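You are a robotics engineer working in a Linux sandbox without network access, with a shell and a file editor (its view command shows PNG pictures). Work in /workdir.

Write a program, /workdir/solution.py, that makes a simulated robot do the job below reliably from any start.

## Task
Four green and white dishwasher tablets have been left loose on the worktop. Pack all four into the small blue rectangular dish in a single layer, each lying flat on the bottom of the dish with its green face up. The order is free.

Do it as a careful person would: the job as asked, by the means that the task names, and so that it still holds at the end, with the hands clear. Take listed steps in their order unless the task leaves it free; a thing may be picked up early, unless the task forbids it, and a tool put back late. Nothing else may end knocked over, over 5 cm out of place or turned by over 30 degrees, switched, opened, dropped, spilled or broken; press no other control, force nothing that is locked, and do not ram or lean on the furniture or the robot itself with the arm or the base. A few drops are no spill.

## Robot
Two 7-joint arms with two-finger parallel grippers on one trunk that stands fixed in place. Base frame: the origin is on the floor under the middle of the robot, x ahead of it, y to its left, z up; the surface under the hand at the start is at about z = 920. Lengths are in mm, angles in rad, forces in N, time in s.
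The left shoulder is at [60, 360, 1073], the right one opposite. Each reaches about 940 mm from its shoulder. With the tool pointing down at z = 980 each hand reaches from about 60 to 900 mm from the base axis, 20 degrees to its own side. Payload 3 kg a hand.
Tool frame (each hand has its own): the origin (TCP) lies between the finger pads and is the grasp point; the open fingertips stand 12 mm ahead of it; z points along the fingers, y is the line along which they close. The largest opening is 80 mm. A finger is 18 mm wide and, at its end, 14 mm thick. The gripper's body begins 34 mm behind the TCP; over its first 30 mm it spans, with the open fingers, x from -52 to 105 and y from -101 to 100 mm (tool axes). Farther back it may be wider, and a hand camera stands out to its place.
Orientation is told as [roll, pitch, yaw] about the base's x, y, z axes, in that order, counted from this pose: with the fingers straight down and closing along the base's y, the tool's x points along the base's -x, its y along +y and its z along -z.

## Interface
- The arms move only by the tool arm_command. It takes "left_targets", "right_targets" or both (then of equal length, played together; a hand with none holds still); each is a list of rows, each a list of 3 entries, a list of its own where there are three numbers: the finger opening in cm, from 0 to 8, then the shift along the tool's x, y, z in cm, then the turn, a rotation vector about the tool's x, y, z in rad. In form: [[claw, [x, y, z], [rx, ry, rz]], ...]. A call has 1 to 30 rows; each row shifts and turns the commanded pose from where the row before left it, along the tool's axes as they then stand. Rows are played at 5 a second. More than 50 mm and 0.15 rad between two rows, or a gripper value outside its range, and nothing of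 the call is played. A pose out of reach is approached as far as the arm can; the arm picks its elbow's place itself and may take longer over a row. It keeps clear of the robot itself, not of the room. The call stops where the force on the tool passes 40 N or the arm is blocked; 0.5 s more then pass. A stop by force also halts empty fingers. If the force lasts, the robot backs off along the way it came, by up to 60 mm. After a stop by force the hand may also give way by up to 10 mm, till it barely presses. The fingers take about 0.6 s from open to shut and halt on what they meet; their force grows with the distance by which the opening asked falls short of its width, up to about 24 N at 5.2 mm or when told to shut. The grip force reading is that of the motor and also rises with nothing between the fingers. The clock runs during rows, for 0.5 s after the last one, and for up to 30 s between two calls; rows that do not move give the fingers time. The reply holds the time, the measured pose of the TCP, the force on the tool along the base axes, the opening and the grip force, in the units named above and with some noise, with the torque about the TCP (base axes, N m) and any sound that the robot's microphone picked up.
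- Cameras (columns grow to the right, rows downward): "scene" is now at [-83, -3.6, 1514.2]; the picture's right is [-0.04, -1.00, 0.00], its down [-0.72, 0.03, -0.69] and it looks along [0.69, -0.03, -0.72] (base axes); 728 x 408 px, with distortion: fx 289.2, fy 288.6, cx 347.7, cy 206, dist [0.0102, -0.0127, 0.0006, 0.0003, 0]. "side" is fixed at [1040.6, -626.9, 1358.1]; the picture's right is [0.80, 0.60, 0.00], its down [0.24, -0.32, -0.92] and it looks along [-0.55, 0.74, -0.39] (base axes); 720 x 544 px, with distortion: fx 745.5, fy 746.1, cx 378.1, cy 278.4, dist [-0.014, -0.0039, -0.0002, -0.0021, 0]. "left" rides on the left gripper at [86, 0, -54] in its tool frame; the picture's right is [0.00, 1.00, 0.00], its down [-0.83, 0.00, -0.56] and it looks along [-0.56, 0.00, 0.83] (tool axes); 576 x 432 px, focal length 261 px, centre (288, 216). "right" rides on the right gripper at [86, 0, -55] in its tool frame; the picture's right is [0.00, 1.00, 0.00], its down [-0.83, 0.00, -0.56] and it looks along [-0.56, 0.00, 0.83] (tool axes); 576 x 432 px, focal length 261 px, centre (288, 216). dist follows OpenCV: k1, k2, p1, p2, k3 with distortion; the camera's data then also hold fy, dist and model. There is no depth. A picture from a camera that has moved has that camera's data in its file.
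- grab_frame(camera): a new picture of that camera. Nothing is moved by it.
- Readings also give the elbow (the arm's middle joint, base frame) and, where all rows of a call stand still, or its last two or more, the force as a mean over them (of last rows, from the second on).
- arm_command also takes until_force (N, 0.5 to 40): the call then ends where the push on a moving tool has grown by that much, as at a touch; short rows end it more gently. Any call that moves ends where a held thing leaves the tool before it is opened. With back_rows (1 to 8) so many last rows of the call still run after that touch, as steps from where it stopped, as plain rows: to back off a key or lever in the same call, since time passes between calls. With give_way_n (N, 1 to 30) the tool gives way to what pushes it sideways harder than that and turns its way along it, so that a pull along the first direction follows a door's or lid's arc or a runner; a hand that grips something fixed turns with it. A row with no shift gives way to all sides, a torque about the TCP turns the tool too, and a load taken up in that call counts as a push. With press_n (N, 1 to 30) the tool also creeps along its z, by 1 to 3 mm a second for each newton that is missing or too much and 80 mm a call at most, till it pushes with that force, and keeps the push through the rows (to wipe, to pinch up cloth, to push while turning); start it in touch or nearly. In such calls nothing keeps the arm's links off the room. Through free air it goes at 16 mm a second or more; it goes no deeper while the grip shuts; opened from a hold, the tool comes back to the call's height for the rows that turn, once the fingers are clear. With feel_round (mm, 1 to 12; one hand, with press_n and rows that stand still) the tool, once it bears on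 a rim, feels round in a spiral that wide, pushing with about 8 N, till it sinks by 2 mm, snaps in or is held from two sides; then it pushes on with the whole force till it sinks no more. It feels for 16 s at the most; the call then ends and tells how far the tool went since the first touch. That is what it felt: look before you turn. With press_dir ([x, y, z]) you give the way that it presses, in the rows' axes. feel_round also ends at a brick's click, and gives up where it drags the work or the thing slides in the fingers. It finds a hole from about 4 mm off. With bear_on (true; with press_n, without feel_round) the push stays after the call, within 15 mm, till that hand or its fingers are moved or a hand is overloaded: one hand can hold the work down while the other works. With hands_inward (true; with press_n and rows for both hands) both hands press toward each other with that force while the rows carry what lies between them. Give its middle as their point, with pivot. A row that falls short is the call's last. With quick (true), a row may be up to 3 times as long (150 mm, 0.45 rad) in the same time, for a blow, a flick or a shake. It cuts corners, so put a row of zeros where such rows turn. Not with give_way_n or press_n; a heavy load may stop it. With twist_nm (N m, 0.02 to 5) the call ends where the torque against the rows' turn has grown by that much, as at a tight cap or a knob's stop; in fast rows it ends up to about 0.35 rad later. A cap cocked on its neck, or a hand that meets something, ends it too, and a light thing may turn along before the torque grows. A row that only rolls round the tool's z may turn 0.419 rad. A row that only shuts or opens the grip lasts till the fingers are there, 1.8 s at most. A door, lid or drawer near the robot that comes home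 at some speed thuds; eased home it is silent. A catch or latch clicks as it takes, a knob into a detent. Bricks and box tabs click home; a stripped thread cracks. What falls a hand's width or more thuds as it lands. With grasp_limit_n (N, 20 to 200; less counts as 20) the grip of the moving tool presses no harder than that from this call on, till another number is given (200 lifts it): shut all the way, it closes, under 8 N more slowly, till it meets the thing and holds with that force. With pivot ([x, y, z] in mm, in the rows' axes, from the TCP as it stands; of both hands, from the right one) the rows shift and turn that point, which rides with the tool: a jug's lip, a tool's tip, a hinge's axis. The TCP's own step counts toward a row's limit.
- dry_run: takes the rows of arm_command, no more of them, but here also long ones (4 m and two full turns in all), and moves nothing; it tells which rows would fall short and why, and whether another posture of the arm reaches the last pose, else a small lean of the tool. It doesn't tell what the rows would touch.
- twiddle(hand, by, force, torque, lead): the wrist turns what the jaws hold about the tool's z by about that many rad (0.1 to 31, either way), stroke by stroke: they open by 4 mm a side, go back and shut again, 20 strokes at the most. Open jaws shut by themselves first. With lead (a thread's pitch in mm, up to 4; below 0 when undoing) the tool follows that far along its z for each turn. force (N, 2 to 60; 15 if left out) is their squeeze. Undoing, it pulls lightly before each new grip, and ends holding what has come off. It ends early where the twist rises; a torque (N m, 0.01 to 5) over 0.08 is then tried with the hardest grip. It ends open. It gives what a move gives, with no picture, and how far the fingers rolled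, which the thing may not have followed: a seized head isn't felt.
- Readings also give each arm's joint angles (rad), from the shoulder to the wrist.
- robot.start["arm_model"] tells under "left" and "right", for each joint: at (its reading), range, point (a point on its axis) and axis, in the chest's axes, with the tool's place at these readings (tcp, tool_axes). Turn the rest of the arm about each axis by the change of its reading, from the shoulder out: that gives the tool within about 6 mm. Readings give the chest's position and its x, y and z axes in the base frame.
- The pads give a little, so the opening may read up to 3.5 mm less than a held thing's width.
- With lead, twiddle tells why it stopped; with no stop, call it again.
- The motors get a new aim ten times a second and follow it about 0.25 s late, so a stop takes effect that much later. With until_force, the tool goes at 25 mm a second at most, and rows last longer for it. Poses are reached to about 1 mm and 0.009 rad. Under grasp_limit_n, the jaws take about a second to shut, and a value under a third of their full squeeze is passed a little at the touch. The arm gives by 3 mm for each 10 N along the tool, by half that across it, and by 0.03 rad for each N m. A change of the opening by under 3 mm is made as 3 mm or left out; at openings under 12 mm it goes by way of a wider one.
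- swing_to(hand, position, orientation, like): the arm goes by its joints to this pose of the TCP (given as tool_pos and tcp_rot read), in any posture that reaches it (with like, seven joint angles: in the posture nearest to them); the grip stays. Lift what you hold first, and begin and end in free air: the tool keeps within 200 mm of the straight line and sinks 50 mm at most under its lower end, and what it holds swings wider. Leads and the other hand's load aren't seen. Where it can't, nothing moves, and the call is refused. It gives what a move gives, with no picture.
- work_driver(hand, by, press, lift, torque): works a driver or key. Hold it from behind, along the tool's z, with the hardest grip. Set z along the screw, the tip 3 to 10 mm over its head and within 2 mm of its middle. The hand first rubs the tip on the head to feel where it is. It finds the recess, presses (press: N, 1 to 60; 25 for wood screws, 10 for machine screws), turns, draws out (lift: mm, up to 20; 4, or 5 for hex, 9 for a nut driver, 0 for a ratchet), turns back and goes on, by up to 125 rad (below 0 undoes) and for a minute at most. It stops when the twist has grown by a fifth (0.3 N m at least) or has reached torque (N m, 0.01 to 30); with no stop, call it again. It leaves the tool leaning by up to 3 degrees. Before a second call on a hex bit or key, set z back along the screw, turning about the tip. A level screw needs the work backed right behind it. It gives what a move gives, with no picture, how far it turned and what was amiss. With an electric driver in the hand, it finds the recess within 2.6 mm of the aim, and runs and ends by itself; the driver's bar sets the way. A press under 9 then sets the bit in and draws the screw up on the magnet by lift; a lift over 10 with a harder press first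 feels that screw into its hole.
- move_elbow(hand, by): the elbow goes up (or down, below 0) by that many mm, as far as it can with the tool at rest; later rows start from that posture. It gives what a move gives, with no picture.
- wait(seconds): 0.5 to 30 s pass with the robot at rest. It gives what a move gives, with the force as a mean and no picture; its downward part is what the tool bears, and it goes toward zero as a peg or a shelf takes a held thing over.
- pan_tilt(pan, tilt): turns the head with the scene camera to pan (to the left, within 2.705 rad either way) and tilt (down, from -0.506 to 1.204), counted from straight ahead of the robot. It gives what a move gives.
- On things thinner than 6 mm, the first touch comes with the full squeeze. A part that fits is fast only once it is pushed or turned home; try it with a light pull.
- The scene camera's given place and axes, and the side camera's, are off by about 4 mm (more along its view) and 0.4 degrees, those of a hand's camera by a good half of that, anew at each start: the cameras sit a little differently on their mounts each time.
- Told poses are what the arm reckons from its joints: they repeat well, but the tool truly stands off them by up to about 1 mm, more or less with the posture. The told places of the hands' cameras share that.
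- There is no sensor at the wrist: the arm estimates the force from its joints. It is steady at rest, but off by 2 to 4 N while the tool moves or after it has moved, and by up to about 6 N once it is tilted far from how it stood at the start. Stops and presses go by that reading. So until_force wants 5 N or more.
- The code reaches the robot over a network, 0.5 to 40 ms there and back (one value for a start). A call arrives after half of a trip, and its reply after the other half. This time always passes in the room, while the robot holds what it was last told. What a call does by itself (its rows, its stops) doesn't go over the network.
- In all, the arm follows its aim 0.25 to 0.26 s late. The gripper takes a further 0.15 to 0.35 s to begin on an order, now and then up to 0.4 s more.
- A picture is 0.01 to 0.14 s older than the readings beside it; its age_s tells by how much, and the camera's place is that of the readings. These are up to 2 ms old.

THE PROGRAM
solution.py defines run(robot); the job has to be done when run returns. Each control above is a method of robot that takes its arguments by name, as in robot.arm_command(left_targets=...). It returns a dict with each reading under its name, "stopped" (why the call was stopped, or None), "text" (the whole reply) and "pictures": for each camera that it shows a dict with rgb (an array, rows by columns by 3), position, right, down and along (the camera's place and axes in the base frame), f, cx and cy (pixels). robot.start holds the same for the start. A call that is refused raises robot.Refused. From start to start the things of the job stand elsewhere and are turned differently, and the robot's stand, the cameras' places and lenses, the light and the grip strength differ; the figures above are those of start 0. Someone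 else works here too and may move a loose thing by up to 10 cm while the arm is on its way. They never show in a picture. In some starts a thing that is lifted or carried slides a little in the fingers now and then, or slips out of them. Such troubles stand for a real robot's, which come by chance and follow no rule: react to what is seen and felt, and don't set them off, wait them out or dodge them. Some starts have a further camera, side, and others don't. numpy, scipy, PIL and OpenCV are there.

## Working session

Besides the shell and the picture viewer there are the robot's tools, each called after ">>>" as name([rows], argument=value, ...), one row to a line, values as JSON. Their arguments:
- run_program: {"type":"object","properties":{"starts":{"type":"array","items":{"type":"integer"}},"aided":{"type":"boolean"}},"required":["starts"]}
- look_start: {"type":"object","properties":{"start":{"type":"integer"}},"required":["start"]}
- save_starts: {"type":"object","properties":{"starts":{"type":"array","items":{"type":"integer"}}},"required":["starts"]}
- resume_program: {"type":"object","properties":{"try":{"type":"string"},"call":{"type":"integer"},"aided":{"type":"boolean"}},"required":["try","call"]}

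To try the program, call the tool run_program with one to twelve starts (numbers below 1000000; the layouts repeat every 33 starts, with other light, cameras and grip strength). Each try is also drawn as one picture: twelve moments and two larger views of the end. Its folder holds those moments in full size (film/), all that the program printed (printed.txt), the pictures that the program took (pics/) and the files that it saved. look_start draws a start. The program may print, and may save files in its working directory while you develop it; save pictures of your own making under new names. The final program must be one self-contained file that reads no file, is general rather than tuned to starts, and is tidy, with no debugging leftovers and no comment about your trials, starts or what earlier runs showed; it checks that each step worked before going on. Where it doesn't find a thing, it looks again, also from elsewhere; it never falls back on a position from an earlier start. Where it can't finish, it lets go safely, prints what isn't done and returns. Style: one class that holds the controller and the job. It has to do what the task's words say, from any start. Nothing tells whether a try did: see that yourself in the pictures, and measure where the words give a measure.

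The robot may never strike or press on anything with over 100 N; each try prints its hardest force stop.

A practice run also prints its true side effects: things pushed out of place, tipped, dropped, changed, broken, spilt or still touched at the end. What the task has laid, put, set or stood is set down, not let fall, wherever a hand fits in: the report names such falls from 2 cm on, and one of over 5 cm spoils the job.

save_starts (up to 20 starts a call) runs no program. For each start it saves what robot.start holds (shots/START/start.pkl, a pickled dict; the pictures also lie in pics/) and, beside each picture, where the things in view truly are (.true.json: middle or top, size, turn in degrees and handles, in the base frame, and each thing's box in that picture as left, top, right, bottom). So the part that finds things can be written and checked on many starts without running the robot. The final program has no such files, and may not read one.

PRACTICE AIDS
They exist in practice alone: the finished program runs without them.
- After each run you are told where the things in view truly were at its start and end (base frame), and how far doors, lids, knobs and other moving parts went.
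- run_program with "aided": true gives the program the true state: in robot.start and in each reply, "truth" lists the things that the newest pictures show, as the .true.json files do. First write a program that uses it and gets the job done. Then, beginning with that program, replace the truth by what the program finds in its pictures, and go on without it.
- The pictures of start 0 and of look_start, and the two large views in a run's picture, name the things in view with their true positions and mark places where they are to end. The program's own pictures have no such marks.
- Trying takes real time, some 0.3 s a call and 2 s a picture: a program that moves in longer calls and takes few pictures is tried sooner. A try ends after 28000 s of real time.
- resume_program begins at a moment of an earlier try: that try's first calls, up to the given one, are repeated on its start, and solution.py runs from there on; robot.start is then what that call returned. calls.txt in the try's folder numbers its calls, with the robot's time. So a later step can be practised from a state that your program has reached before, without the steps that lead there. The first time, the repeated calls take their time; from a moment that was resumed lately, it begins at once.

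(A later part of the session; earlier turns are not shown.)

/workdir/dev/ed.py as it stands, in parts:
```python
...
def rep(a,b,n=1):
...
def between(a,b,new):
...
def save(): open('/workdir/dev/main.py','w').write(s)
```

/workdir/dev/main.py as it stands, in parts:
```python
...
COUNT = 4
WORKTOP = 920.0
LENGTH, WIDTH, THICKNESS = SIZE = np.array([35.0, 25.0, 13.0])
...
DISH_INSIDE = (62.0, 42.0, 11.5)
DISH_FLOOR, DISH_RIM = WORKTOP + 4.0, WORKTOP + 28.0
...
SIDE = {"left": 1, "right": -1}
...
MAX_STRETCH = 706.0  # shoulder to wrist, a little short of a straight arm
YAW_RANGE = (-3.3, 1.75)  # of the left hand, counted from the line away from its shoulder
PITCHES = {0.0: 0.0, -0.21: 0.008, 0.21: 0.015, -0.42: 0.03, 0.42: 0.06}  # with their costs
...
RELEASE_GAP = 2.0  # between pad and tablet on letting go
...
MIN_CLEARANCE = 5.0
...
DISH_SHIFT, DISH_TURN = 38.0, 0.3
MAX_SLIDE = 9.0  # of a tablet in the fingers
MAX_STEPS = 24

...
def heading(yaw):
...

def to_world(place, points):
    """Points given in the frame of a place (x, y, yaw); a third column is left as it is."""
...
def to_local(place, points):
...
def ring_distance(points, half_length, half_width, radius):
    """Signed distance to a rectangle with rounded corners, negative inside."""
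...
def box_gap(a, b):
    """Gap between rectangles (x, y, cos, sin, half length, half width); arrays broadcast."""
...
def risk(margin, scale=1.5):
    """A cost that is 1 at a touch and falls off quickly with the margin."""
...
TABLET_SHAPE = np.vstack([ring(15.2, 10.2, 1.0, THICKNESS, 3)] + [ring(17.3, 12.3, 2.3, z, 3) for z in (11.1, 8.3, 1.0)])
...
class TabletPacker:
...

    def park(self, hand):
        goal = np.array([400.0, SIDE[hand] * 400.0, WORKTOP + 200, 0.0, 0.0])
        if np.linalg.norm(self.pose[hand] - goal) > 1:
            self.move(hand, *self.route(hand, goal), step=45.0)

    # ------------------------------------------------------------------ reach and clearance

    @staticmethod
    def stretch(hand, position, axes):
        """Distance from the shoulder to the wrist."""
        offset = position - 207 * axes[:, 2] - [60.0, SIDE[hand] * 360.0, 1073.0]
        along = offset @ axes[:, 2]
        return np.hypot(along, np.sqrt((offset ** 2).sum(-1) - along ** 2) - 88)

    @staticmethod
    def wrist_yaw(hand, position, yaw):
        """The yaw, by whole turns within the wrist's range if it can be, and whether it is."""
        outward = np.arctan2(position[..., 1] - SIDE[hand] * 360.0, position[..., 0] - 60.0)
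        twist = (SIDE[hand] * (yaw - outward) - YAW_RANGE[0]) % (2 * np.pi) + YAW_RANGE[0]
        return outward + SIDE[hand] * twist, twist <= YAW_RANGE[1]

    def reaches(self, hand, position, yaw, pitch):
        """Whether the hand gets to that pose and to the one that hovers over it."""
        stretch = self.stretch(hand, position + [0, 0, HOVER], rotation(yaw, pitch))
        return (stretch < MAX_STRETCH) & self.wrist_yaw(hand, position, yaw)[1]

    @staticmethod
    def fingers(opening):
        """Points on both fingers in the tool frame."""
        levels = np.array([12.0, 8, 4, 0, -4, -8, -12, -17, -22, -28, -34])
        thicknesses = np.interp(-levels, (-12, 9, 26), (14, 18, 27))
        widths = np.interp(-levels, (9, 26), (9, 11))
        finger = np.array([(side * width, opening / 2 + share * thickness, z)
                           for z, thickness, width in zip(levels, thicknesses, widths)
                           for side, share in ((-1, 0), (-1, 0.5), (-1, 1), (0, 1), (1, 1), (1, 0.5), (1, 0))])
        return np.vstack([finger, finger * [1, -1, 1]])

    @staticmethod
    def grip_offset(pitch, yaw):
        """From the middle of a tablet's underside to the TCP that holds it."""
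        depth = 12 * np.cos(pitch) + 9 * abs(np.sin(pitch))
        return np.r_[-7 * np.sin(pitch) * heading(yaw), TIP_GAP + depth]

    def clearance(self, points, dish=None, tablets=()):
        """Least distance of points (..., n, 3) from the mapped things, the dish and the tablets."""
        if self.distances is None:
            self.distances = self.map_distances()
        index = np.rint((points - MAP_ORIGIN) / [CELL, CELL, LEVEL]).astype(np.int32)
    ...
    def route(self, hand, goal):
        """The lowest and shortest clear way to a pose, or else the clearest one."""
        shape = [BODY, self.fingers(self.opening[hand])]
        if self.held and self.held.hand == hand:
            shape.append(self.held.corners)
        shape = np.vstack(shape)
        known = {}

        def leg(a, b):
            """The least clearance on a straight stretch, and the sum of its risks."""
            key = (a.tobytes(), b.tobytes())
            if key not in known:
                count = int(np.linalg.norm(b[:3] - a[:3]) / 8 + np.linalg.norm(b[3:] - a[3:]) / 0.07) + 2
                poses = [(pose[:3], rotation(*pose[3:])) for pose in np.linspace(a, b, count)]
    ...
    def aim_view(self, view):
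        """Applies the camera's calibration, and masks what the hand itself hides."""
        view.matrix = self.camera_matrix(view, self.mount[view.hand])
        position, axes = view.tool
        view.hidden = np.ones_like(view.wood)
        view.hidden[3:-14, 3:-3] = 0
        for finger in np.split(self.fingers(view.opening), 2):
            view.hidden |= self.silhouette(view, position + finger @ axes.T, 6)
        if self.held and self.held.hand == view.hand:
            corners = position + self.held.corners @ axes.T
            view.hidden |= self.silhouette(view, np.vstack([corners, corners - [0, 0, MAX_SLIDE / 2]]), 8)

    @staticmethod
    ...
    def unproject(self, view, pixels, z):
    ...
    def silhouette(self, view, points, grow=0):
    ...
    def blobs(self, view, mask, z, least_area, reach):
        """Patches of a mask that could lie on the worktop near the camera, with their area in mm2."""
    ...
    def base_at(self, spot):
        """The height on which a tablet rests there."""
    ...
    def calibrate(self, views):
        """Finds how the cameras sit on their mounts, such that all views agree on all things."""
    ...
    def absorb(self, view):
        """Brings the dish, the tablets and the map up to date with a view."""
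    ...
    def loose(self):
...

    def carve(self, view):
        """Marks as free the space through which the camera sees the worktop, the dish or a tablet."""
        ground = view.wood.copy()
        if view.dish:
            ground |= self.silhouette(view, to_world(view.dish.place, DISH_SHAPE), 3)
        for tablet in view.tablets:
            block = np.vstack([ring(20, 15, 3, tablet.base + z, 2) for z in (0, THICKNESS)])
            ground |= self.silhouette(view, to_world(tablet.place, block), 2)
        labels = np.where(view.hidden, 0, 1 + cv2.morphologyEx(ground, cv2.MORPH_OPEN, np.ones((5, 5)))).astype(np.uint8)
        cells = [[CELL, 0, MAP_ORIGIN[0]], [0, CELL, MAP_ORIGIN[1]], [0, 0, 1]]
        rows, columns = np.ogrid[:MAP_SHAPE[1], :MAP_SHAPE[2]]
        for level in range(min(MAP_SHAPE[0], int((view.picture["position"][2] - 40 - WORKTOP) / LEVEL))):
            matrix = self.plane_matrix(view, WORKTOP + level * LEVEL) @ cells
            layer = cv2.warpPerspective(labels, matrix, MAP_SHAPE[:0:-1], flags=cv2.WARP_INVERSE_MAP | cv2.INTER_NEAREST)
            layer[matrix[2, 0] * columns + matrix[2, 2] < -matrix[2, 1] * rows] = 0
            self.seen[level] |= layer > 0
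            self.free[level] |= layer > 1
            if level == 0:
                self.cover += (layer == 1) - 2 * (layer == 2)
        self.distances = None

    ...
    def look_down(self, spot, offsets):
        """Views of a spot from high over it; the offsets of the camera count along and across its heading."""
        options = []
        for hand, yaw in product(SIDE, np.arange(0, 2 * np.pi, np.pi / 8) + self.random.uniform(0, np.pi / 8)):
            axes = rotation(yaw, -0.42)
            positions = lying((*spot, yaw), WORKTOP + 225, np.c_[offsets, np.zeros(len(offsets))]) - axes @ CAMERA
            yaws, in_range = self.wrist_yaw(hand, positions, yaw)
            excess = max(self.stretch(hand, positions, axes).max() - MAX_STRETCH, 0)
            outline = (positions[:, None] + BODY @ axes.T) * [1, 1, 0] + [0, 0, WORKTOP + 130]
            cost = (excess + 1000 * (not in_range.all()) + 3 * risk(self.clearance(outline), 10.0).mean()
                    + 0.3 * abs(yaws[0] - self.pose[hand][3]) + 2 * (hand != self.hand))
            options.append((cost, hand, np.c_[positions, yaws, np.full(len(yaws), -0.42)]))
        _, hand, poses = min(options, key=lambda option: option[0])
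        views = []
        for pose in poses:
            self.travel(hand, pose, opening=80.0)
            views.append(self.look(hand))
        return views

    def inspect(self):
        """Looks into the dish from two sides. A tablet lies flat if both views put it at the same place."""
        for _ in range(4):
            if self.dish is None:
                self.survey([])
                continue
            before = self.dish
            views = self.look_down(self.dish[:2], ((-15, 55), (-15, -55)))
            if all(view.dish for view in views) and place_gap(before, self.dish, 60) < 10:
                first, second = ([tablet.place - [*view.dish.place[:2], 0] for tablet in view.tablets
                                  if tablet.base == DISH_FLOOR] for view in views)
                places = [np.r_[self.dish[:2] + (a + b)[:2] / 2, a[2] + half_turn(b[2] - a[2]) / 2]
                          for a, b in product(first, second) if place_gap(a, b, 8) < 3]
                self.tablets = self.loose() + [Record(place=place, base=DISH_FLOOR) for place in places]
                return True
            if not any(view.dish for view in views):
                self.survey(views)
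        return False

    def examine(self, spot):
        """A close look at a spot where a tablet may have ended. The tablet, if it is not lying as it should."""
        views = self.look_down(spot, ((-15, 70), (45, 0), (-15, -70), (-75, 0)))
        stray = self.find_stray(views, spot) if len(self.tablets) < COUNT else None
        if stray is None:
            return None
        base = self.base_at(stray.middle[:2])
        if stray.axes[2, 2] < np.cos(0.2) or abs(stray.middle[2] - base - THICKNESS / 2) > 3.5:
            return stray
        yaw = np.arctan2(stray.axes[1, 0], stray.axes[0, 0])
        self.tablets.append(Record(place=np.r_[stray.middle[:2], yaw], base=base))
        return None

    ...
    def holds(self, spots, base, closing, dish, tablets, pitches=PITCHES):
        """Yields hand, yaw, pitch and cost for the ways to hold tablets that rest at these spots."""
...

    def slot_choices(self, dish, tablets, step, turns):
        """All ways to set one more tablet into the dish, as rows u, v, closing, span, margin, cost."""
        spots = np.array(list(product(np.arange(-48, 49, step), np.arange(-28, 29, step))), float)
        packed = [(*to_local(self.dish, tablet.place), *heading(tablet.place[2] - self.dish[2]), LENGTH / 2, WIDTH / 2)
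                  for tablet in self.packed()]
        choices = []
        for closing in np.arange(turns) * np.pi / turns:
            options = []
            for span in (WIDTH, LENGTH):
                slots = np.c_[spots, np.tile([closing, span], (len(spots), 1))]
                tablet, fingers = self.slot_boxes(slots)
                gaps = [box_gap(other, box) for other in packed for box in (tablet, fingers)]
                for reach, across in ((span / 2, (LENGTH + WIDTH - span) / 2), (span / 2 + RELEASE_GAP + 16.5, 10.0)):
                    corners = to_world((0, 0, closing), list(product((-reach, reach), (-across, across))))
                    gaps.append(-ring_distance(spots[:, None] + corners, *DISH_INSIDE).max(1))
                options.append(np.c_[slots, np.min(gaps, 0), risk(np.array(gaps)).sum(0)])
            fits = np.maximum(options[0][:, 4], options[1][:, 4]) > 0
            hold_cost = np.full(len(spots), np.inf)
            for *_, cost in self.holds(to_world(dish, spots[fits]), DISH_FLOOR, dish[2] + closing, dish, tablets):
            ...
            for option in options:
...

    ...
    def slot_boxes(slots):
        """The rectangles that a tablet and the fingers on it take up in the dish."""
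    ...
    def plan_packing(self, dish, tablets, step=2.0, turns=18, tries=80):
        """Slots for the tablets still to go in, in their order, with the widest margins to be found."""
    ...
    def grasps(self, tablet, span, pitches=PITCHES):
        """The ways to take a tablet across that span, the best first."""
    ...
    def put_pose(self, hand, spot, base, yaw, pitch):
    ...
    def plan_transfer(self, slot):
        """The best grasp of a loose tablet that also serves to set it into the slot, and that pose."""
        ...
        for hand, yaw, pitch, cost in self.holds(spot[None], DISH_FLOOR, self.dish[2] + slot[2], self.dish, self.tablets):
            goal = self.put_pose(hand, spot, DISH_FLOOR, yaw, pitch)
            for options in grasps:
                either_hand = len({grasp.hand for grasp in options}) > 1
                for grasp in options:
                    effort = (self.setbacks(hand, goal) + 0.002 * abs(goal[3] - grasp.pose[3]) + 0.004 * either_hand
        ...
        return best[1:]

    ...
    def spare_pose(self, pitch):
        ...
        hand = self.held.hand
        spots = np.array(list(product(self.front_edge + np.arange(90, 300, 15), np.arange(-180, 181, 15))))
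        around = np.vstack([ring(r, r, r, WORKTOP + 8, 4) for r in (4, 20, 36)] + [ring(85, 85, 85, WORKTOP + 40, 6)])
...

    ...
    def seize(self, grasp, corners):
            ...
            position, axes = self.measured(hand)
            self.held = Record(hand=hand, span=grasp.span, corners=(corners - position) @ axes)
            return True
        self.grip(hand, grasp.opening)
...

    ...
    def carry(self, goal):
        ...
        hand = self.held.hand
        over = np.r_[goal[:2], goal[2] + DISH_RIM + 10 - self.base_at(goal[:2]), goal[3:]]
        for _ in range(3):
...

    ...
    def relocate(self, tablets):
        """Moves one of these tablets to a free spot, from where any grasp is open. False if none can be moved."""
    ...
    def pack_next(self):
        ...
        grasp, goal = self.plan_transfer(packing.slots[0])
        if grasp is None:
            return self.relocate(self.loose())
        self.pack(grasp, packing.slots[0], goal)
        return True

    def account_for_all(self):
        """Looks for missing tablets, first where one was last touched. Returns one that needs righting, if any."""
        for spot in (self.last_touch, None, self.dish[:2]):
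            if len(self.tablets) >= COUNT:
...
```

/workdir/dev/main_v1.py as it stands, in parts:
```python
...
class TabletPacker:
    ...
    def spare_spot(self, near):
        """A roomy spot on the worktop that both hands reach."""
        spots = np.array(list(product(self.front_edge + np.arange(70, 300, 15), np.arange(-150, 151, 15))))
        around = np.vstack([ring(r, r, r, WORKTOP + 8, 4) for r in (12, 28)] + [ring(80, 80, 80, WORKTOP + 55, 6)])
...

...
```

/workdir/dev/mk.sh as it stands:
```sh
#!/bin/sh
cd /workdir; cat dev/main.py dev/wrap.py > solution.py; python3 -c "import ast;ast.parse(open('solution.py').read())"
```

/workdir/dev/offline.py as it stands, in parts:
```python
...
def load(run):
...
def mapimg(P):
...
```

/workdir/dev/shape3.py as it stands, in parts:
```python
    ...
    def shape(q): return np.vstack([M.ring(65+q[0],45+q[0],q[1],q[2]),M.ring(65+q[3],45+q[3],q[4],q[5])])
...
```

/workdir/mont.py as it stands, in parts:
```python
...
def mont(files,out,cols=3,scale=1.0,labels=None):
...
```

View /tmp/a.png

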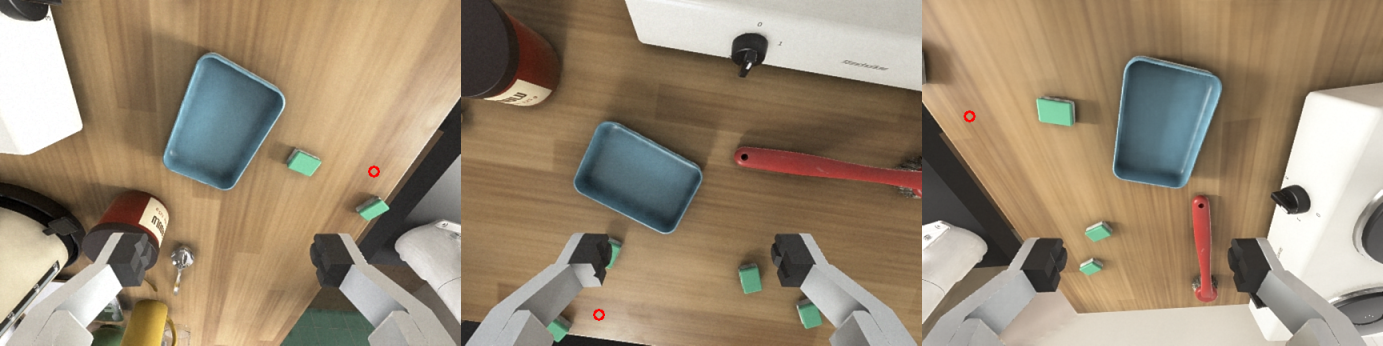

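```bash
cd /workdir; cat > /tmp/e.py <<'EOF'
exec(open('/workdir/dev/ed.py').read())
rep("MAX_SLIDE = 9.0  # of a tablet in the fingers\n", "MAX_SLIDE = 13.0  # of a tablet in the fingers, with the tilt that may come of it\n")
rep("YAW_RANGE =", "MAX_CROSSING = 170.0  # over the middle, towards the other hand\nYAW_RANGE =")
rep("np.array([400.0, SIDE[hand] * 400.0, WORKTOP + 200, 0.0, 0.0])", "np.array([380.0, SIDE[hand] * 480.0, WORKTOP + 200, 0.0, 0.0])")
rep("""        return (stretch < MAX_STRETCH) & self.wrist_yaw(hand, position, yaw)[1]
""", """        own_side = SIDE[hand] * position[..., 1] > -MAX_CROSSING
        return (stretch < MAX_STRETCH) & own_side & self.wrist_yaw(hand, position, yaw)[1]
""")
rep("""            yaws, in_range = self.wrist_yaw(hand, positions, yaw)
""", """            yaws, in_range = self.wrist_yaw(hand, positions, yaw)
            in_range &= SIDE[hand] * positions[:, 1] > -MAX_CROSSING
""")
rep("            shape.append(self.held.corners)\n", "            shape.append(self.held.envelope)\n")
rep("""            corners = position + self.held.corners @ axes.T
            view.hidden |= self.silhouette(view, np.vstack([corners, corners - [0, 0, MAX_SLIDE / 2]]), 8)
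""", """            view.hidden |= self.silhouette(view, position + self.held.envelope @ axes.T, 8)
""")
rep("""            self.held = Record(hand=hand, span=grasp.span, corners=(corners - position) @ axes)
""", """            corners = (corners - position) @ axes
            envelope = np.vstack([corners, corners + [0, 0, MAX_SLIDE - MIN_CLEARANCE]])
            self.held = Record(hand=hand, span=grasp.span, corners=corners, envelope=envelope)
""")
rep("goal[2] + DISH_RIM + 10 - self.base_at(goal[:2])", "goal[2] + DISH_RIM + MAX_SLIDE + 4 - self.base_at(goal[:2])")
rep("""        labels = np.where(view.hidden, 0, 1 + cv2.morphologyEx(ground, cv2.MORPH_OPEN, np.ones((5, 5)))).astype(np.uint8)
""", """        ground = cv2.morphologyEx(ground, cv2.MORPH_OPEN, np.ones((5, 5)))
        labels = np.where(view.hidden | (self.doubtful(view) > ground), 0, 1 + ground).astype(np.uint8)
""")
rep("""    def carve(self, view):
""", """    def doubtful(self, view):
        \"\"\"Pixels that tell of no obstacle: they look past the worktop's edge, or may show a tablet.\"\"\"
        pixels = np.indices(view.wood.shape)[::-1].reshape(2, -1).T
        beyond = self.unproject(view, pixels, WORKTOP)[:, 0] < self.front_edge + 25
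        mask = beyond.reshape(view.wood.shape).astype(np.uint8)
        outlines = [to_world(tablet.place, TABLET_SHAPE)[:, :2] for tablet in self.tablets]
        outlines += [blob.spots for blob in self.blobs(view, view.green, WORKTOP + THICKNESS, 50, 900)
                     if blob.area < COUNT * LENGTH * WIDTH]
        for outline in outlines:
            block = [np.c_[outline, np.full(len(outline), z)] for z in (WORKTOP, DISH_FLOOR + THICKNESS)]
            mask |= self.silhouette(view, np.vstack(block), 6)
        return mask

    def carve(self, view):
""")
between("    def slot_choices(self", "    @staticmethod\n    def slot_boxes", '''    @staticmethod
    def wall_gap(dish, spots, yaw, pitch, span):
        """How far the fingers stay from the dish's wall when they let go of tablets at these spots."""
        reach = span / 2 + RELEASE_GAP + 16.5
        edges = (-10 - 14 * max(pitch, 0), 10 - 14 * min(pitch, 0))
        corners = to_world((0, 0, yaw), list(product(edges, (-reach, reach))))
        return -ring_distance(to_local(dish, spots[:, None] + corners), *DISH_INSIDE).max(1)

    def slot_choices(self, dish, tablets, step, turns):
        """All ways to set one more tablet into the dish, as rows u, v, closing, span, margin, cost."""
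        grid = np.array(list(product(np.arange(-48, 49, step), np.arange(-28, 29, step))), float)
        packed = [(*to_local(self.dish, tablet.place), *heading(tablet.place[2] - self.dish[2]), LENGTH / 2, WIDTH / 2)
                  for tablet in self.packed()]
        choices = [np.zeros((0, 6))]
        for closing, span in product(np.arange(turns) * np.pi / turns, (WIDTH, LENGTH)):
            slots = np.c_[grid, np.tile([closing, span], (len(grid), 1))]
            spots = to_world(dish, grid)
            tablet, fingers = self.slot_boxes(slots)
            corners = to_world((0, 0, closing), np.array(list(product((-1, 1), (-1, 1)))) * [span, LENGTH + WIDTH - span] / 2)
            gaps = np.array([box_gap(other, box) for other in packed for box in (tablet, fingers)]
                            + [-ring_distance(grid[:, None] + corners, *DISH_INSIDE).max(1)])
            fits = (gaps.min(0) > 0) & (self.wall_gap(dish, spots, dish[2] + closing + np.pi / 2, 0, span) > 0)
            slots, spots, gaps = slots[fits], spots[fits], gaps[:, fits]
            margins, costs = np.zeros(len(spots)), np.full(len(spots), np.inf)
            for _, yaw, pitch, cost in self.holds(spots, DISH_FLOOR, dish[2] + closing, dish, tablets):
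                wall = self.wall_gap(dish, spots, yaw, pitch, span)
                cost = cost + risk(wall) + risk(gaps).sum(0)
                margins = np.where(cost < costs, np.minimum(wall, gaps.min(0)), margins)
                costs = np.minimum(cost, costs)
            choices.append(np.c_[slots, margins, costs][margins > 0])
        return np.vstack(choices).astype(np.float32)

''')
rep("""            goal = self.put_pose(hand, spot, DISH_FLOOR, yaw, pitch)
""", """            goal = self.put_pose(hand, spot, DISH_FLOOR, yaw, pitch)
            wall = self.wall_gap(self.dish, spot[None], yaw, pitch, slot[3])
            cost = np.where(wall > 0, cost + risk(wall), np.inf)
""")
rep("""        views = self.look_down(spot, ((-15, 70), (45, 0), (-15, -70), (-75, 0)))
""", """        views = self.look_round(spot)
""")
rep("""    def inspect(self):
""", """    def look_round(self, spot):
        return self.look_down(spot, ((-15, 70), (45, 0), (-15, -70), (-75, 0)))

    def inspect(self):
""")
rep("""        if grasp is None:
            return self.relocate(self.loose())
""", """        if grasp is None:
            hemmed_in = [tablet for tablet in self.loose() if not self.grasps(tablet, packing.slots[0][3])]
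            for tablet in hemmed_in:
                self.look_round(tablet.place[:2])
            grasp, goal = self.plan_transfer(packing.slots[0])
        if grasp is None:
            return self.relocate(self.loose())
""")
rep("np.arange(-180, 181, 15)", "np.arange(-150, 151, 15)")
save()
EOF
python3 /tmp/e.py && dev/mk.sh; cat dev/ed.py; cat > /tmp/t.py <<'EOF'
import sys;sys.path.insert(0,'dev')
from offline import *
from mont import mont
ims=[]
for run in ('010_start114','010_start116','010_start117','010_start118','010_start112','010_start110'):
    P,views,truth=load('runs/'+run)
    P.calibrate(views[:8])
    for v in views: P.aim_view(v)
    t=time.time()
    for v in views[:8]: P.absorb(v)
    print('absorb',(time.time()-t)/8);t=time.time()
    p=P.plan_packing(P.dish,P.tablets);print('plan',p.margin,p.cost,time.time()-t)
    for v in views[8:(18 if '110' in run else 24)]: P.absorb(v)
    im,px=mapimg(P);ims.append(np.rot90(im[::-1],1).copy()[100:380,60:440])
mont(ims,'/tmp/a.png',3,1.2)
EOF
python3 /tmp/t.py
```

```text
s=open('/workdir/dev/main.py').read()
def rep(a,b,n=1):
    global s
    assert s.count(a)==n,(s.count(a),a)
    s=s.replace(a,b)
def between(a,b,new):
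    global s
    assert s.count(a)==1,(s.count(a),a)
    i=s.index(a);j=s.index(b,i);s=s[:i]+new+s[j:]
def save(): open('/workdir/dev/main.py','w').write(s)
absorb 0.3639676868915558
plan 5.7991228103637695 0.11837343303228837 1.8010125160217285
absorb 0.3730013966560364
plan 6.0 0.04834598725416084 1.6374964714050293
absorb 0.39144065976142883
plan 4.29991340637207 0.45937609357035913 2.0850985050201416
absorb 0.46669256687164307
plan 3.213212490081787 0.6598021210852614 1.7741379737854004
absorb 0.3731028735637665
plan 1.5 1.4651135109299513 1.8537123203277588
absorb 0.3932031989097595
plan 5.7991228103637695 0.10770938853638615 1.9135489463806152
```

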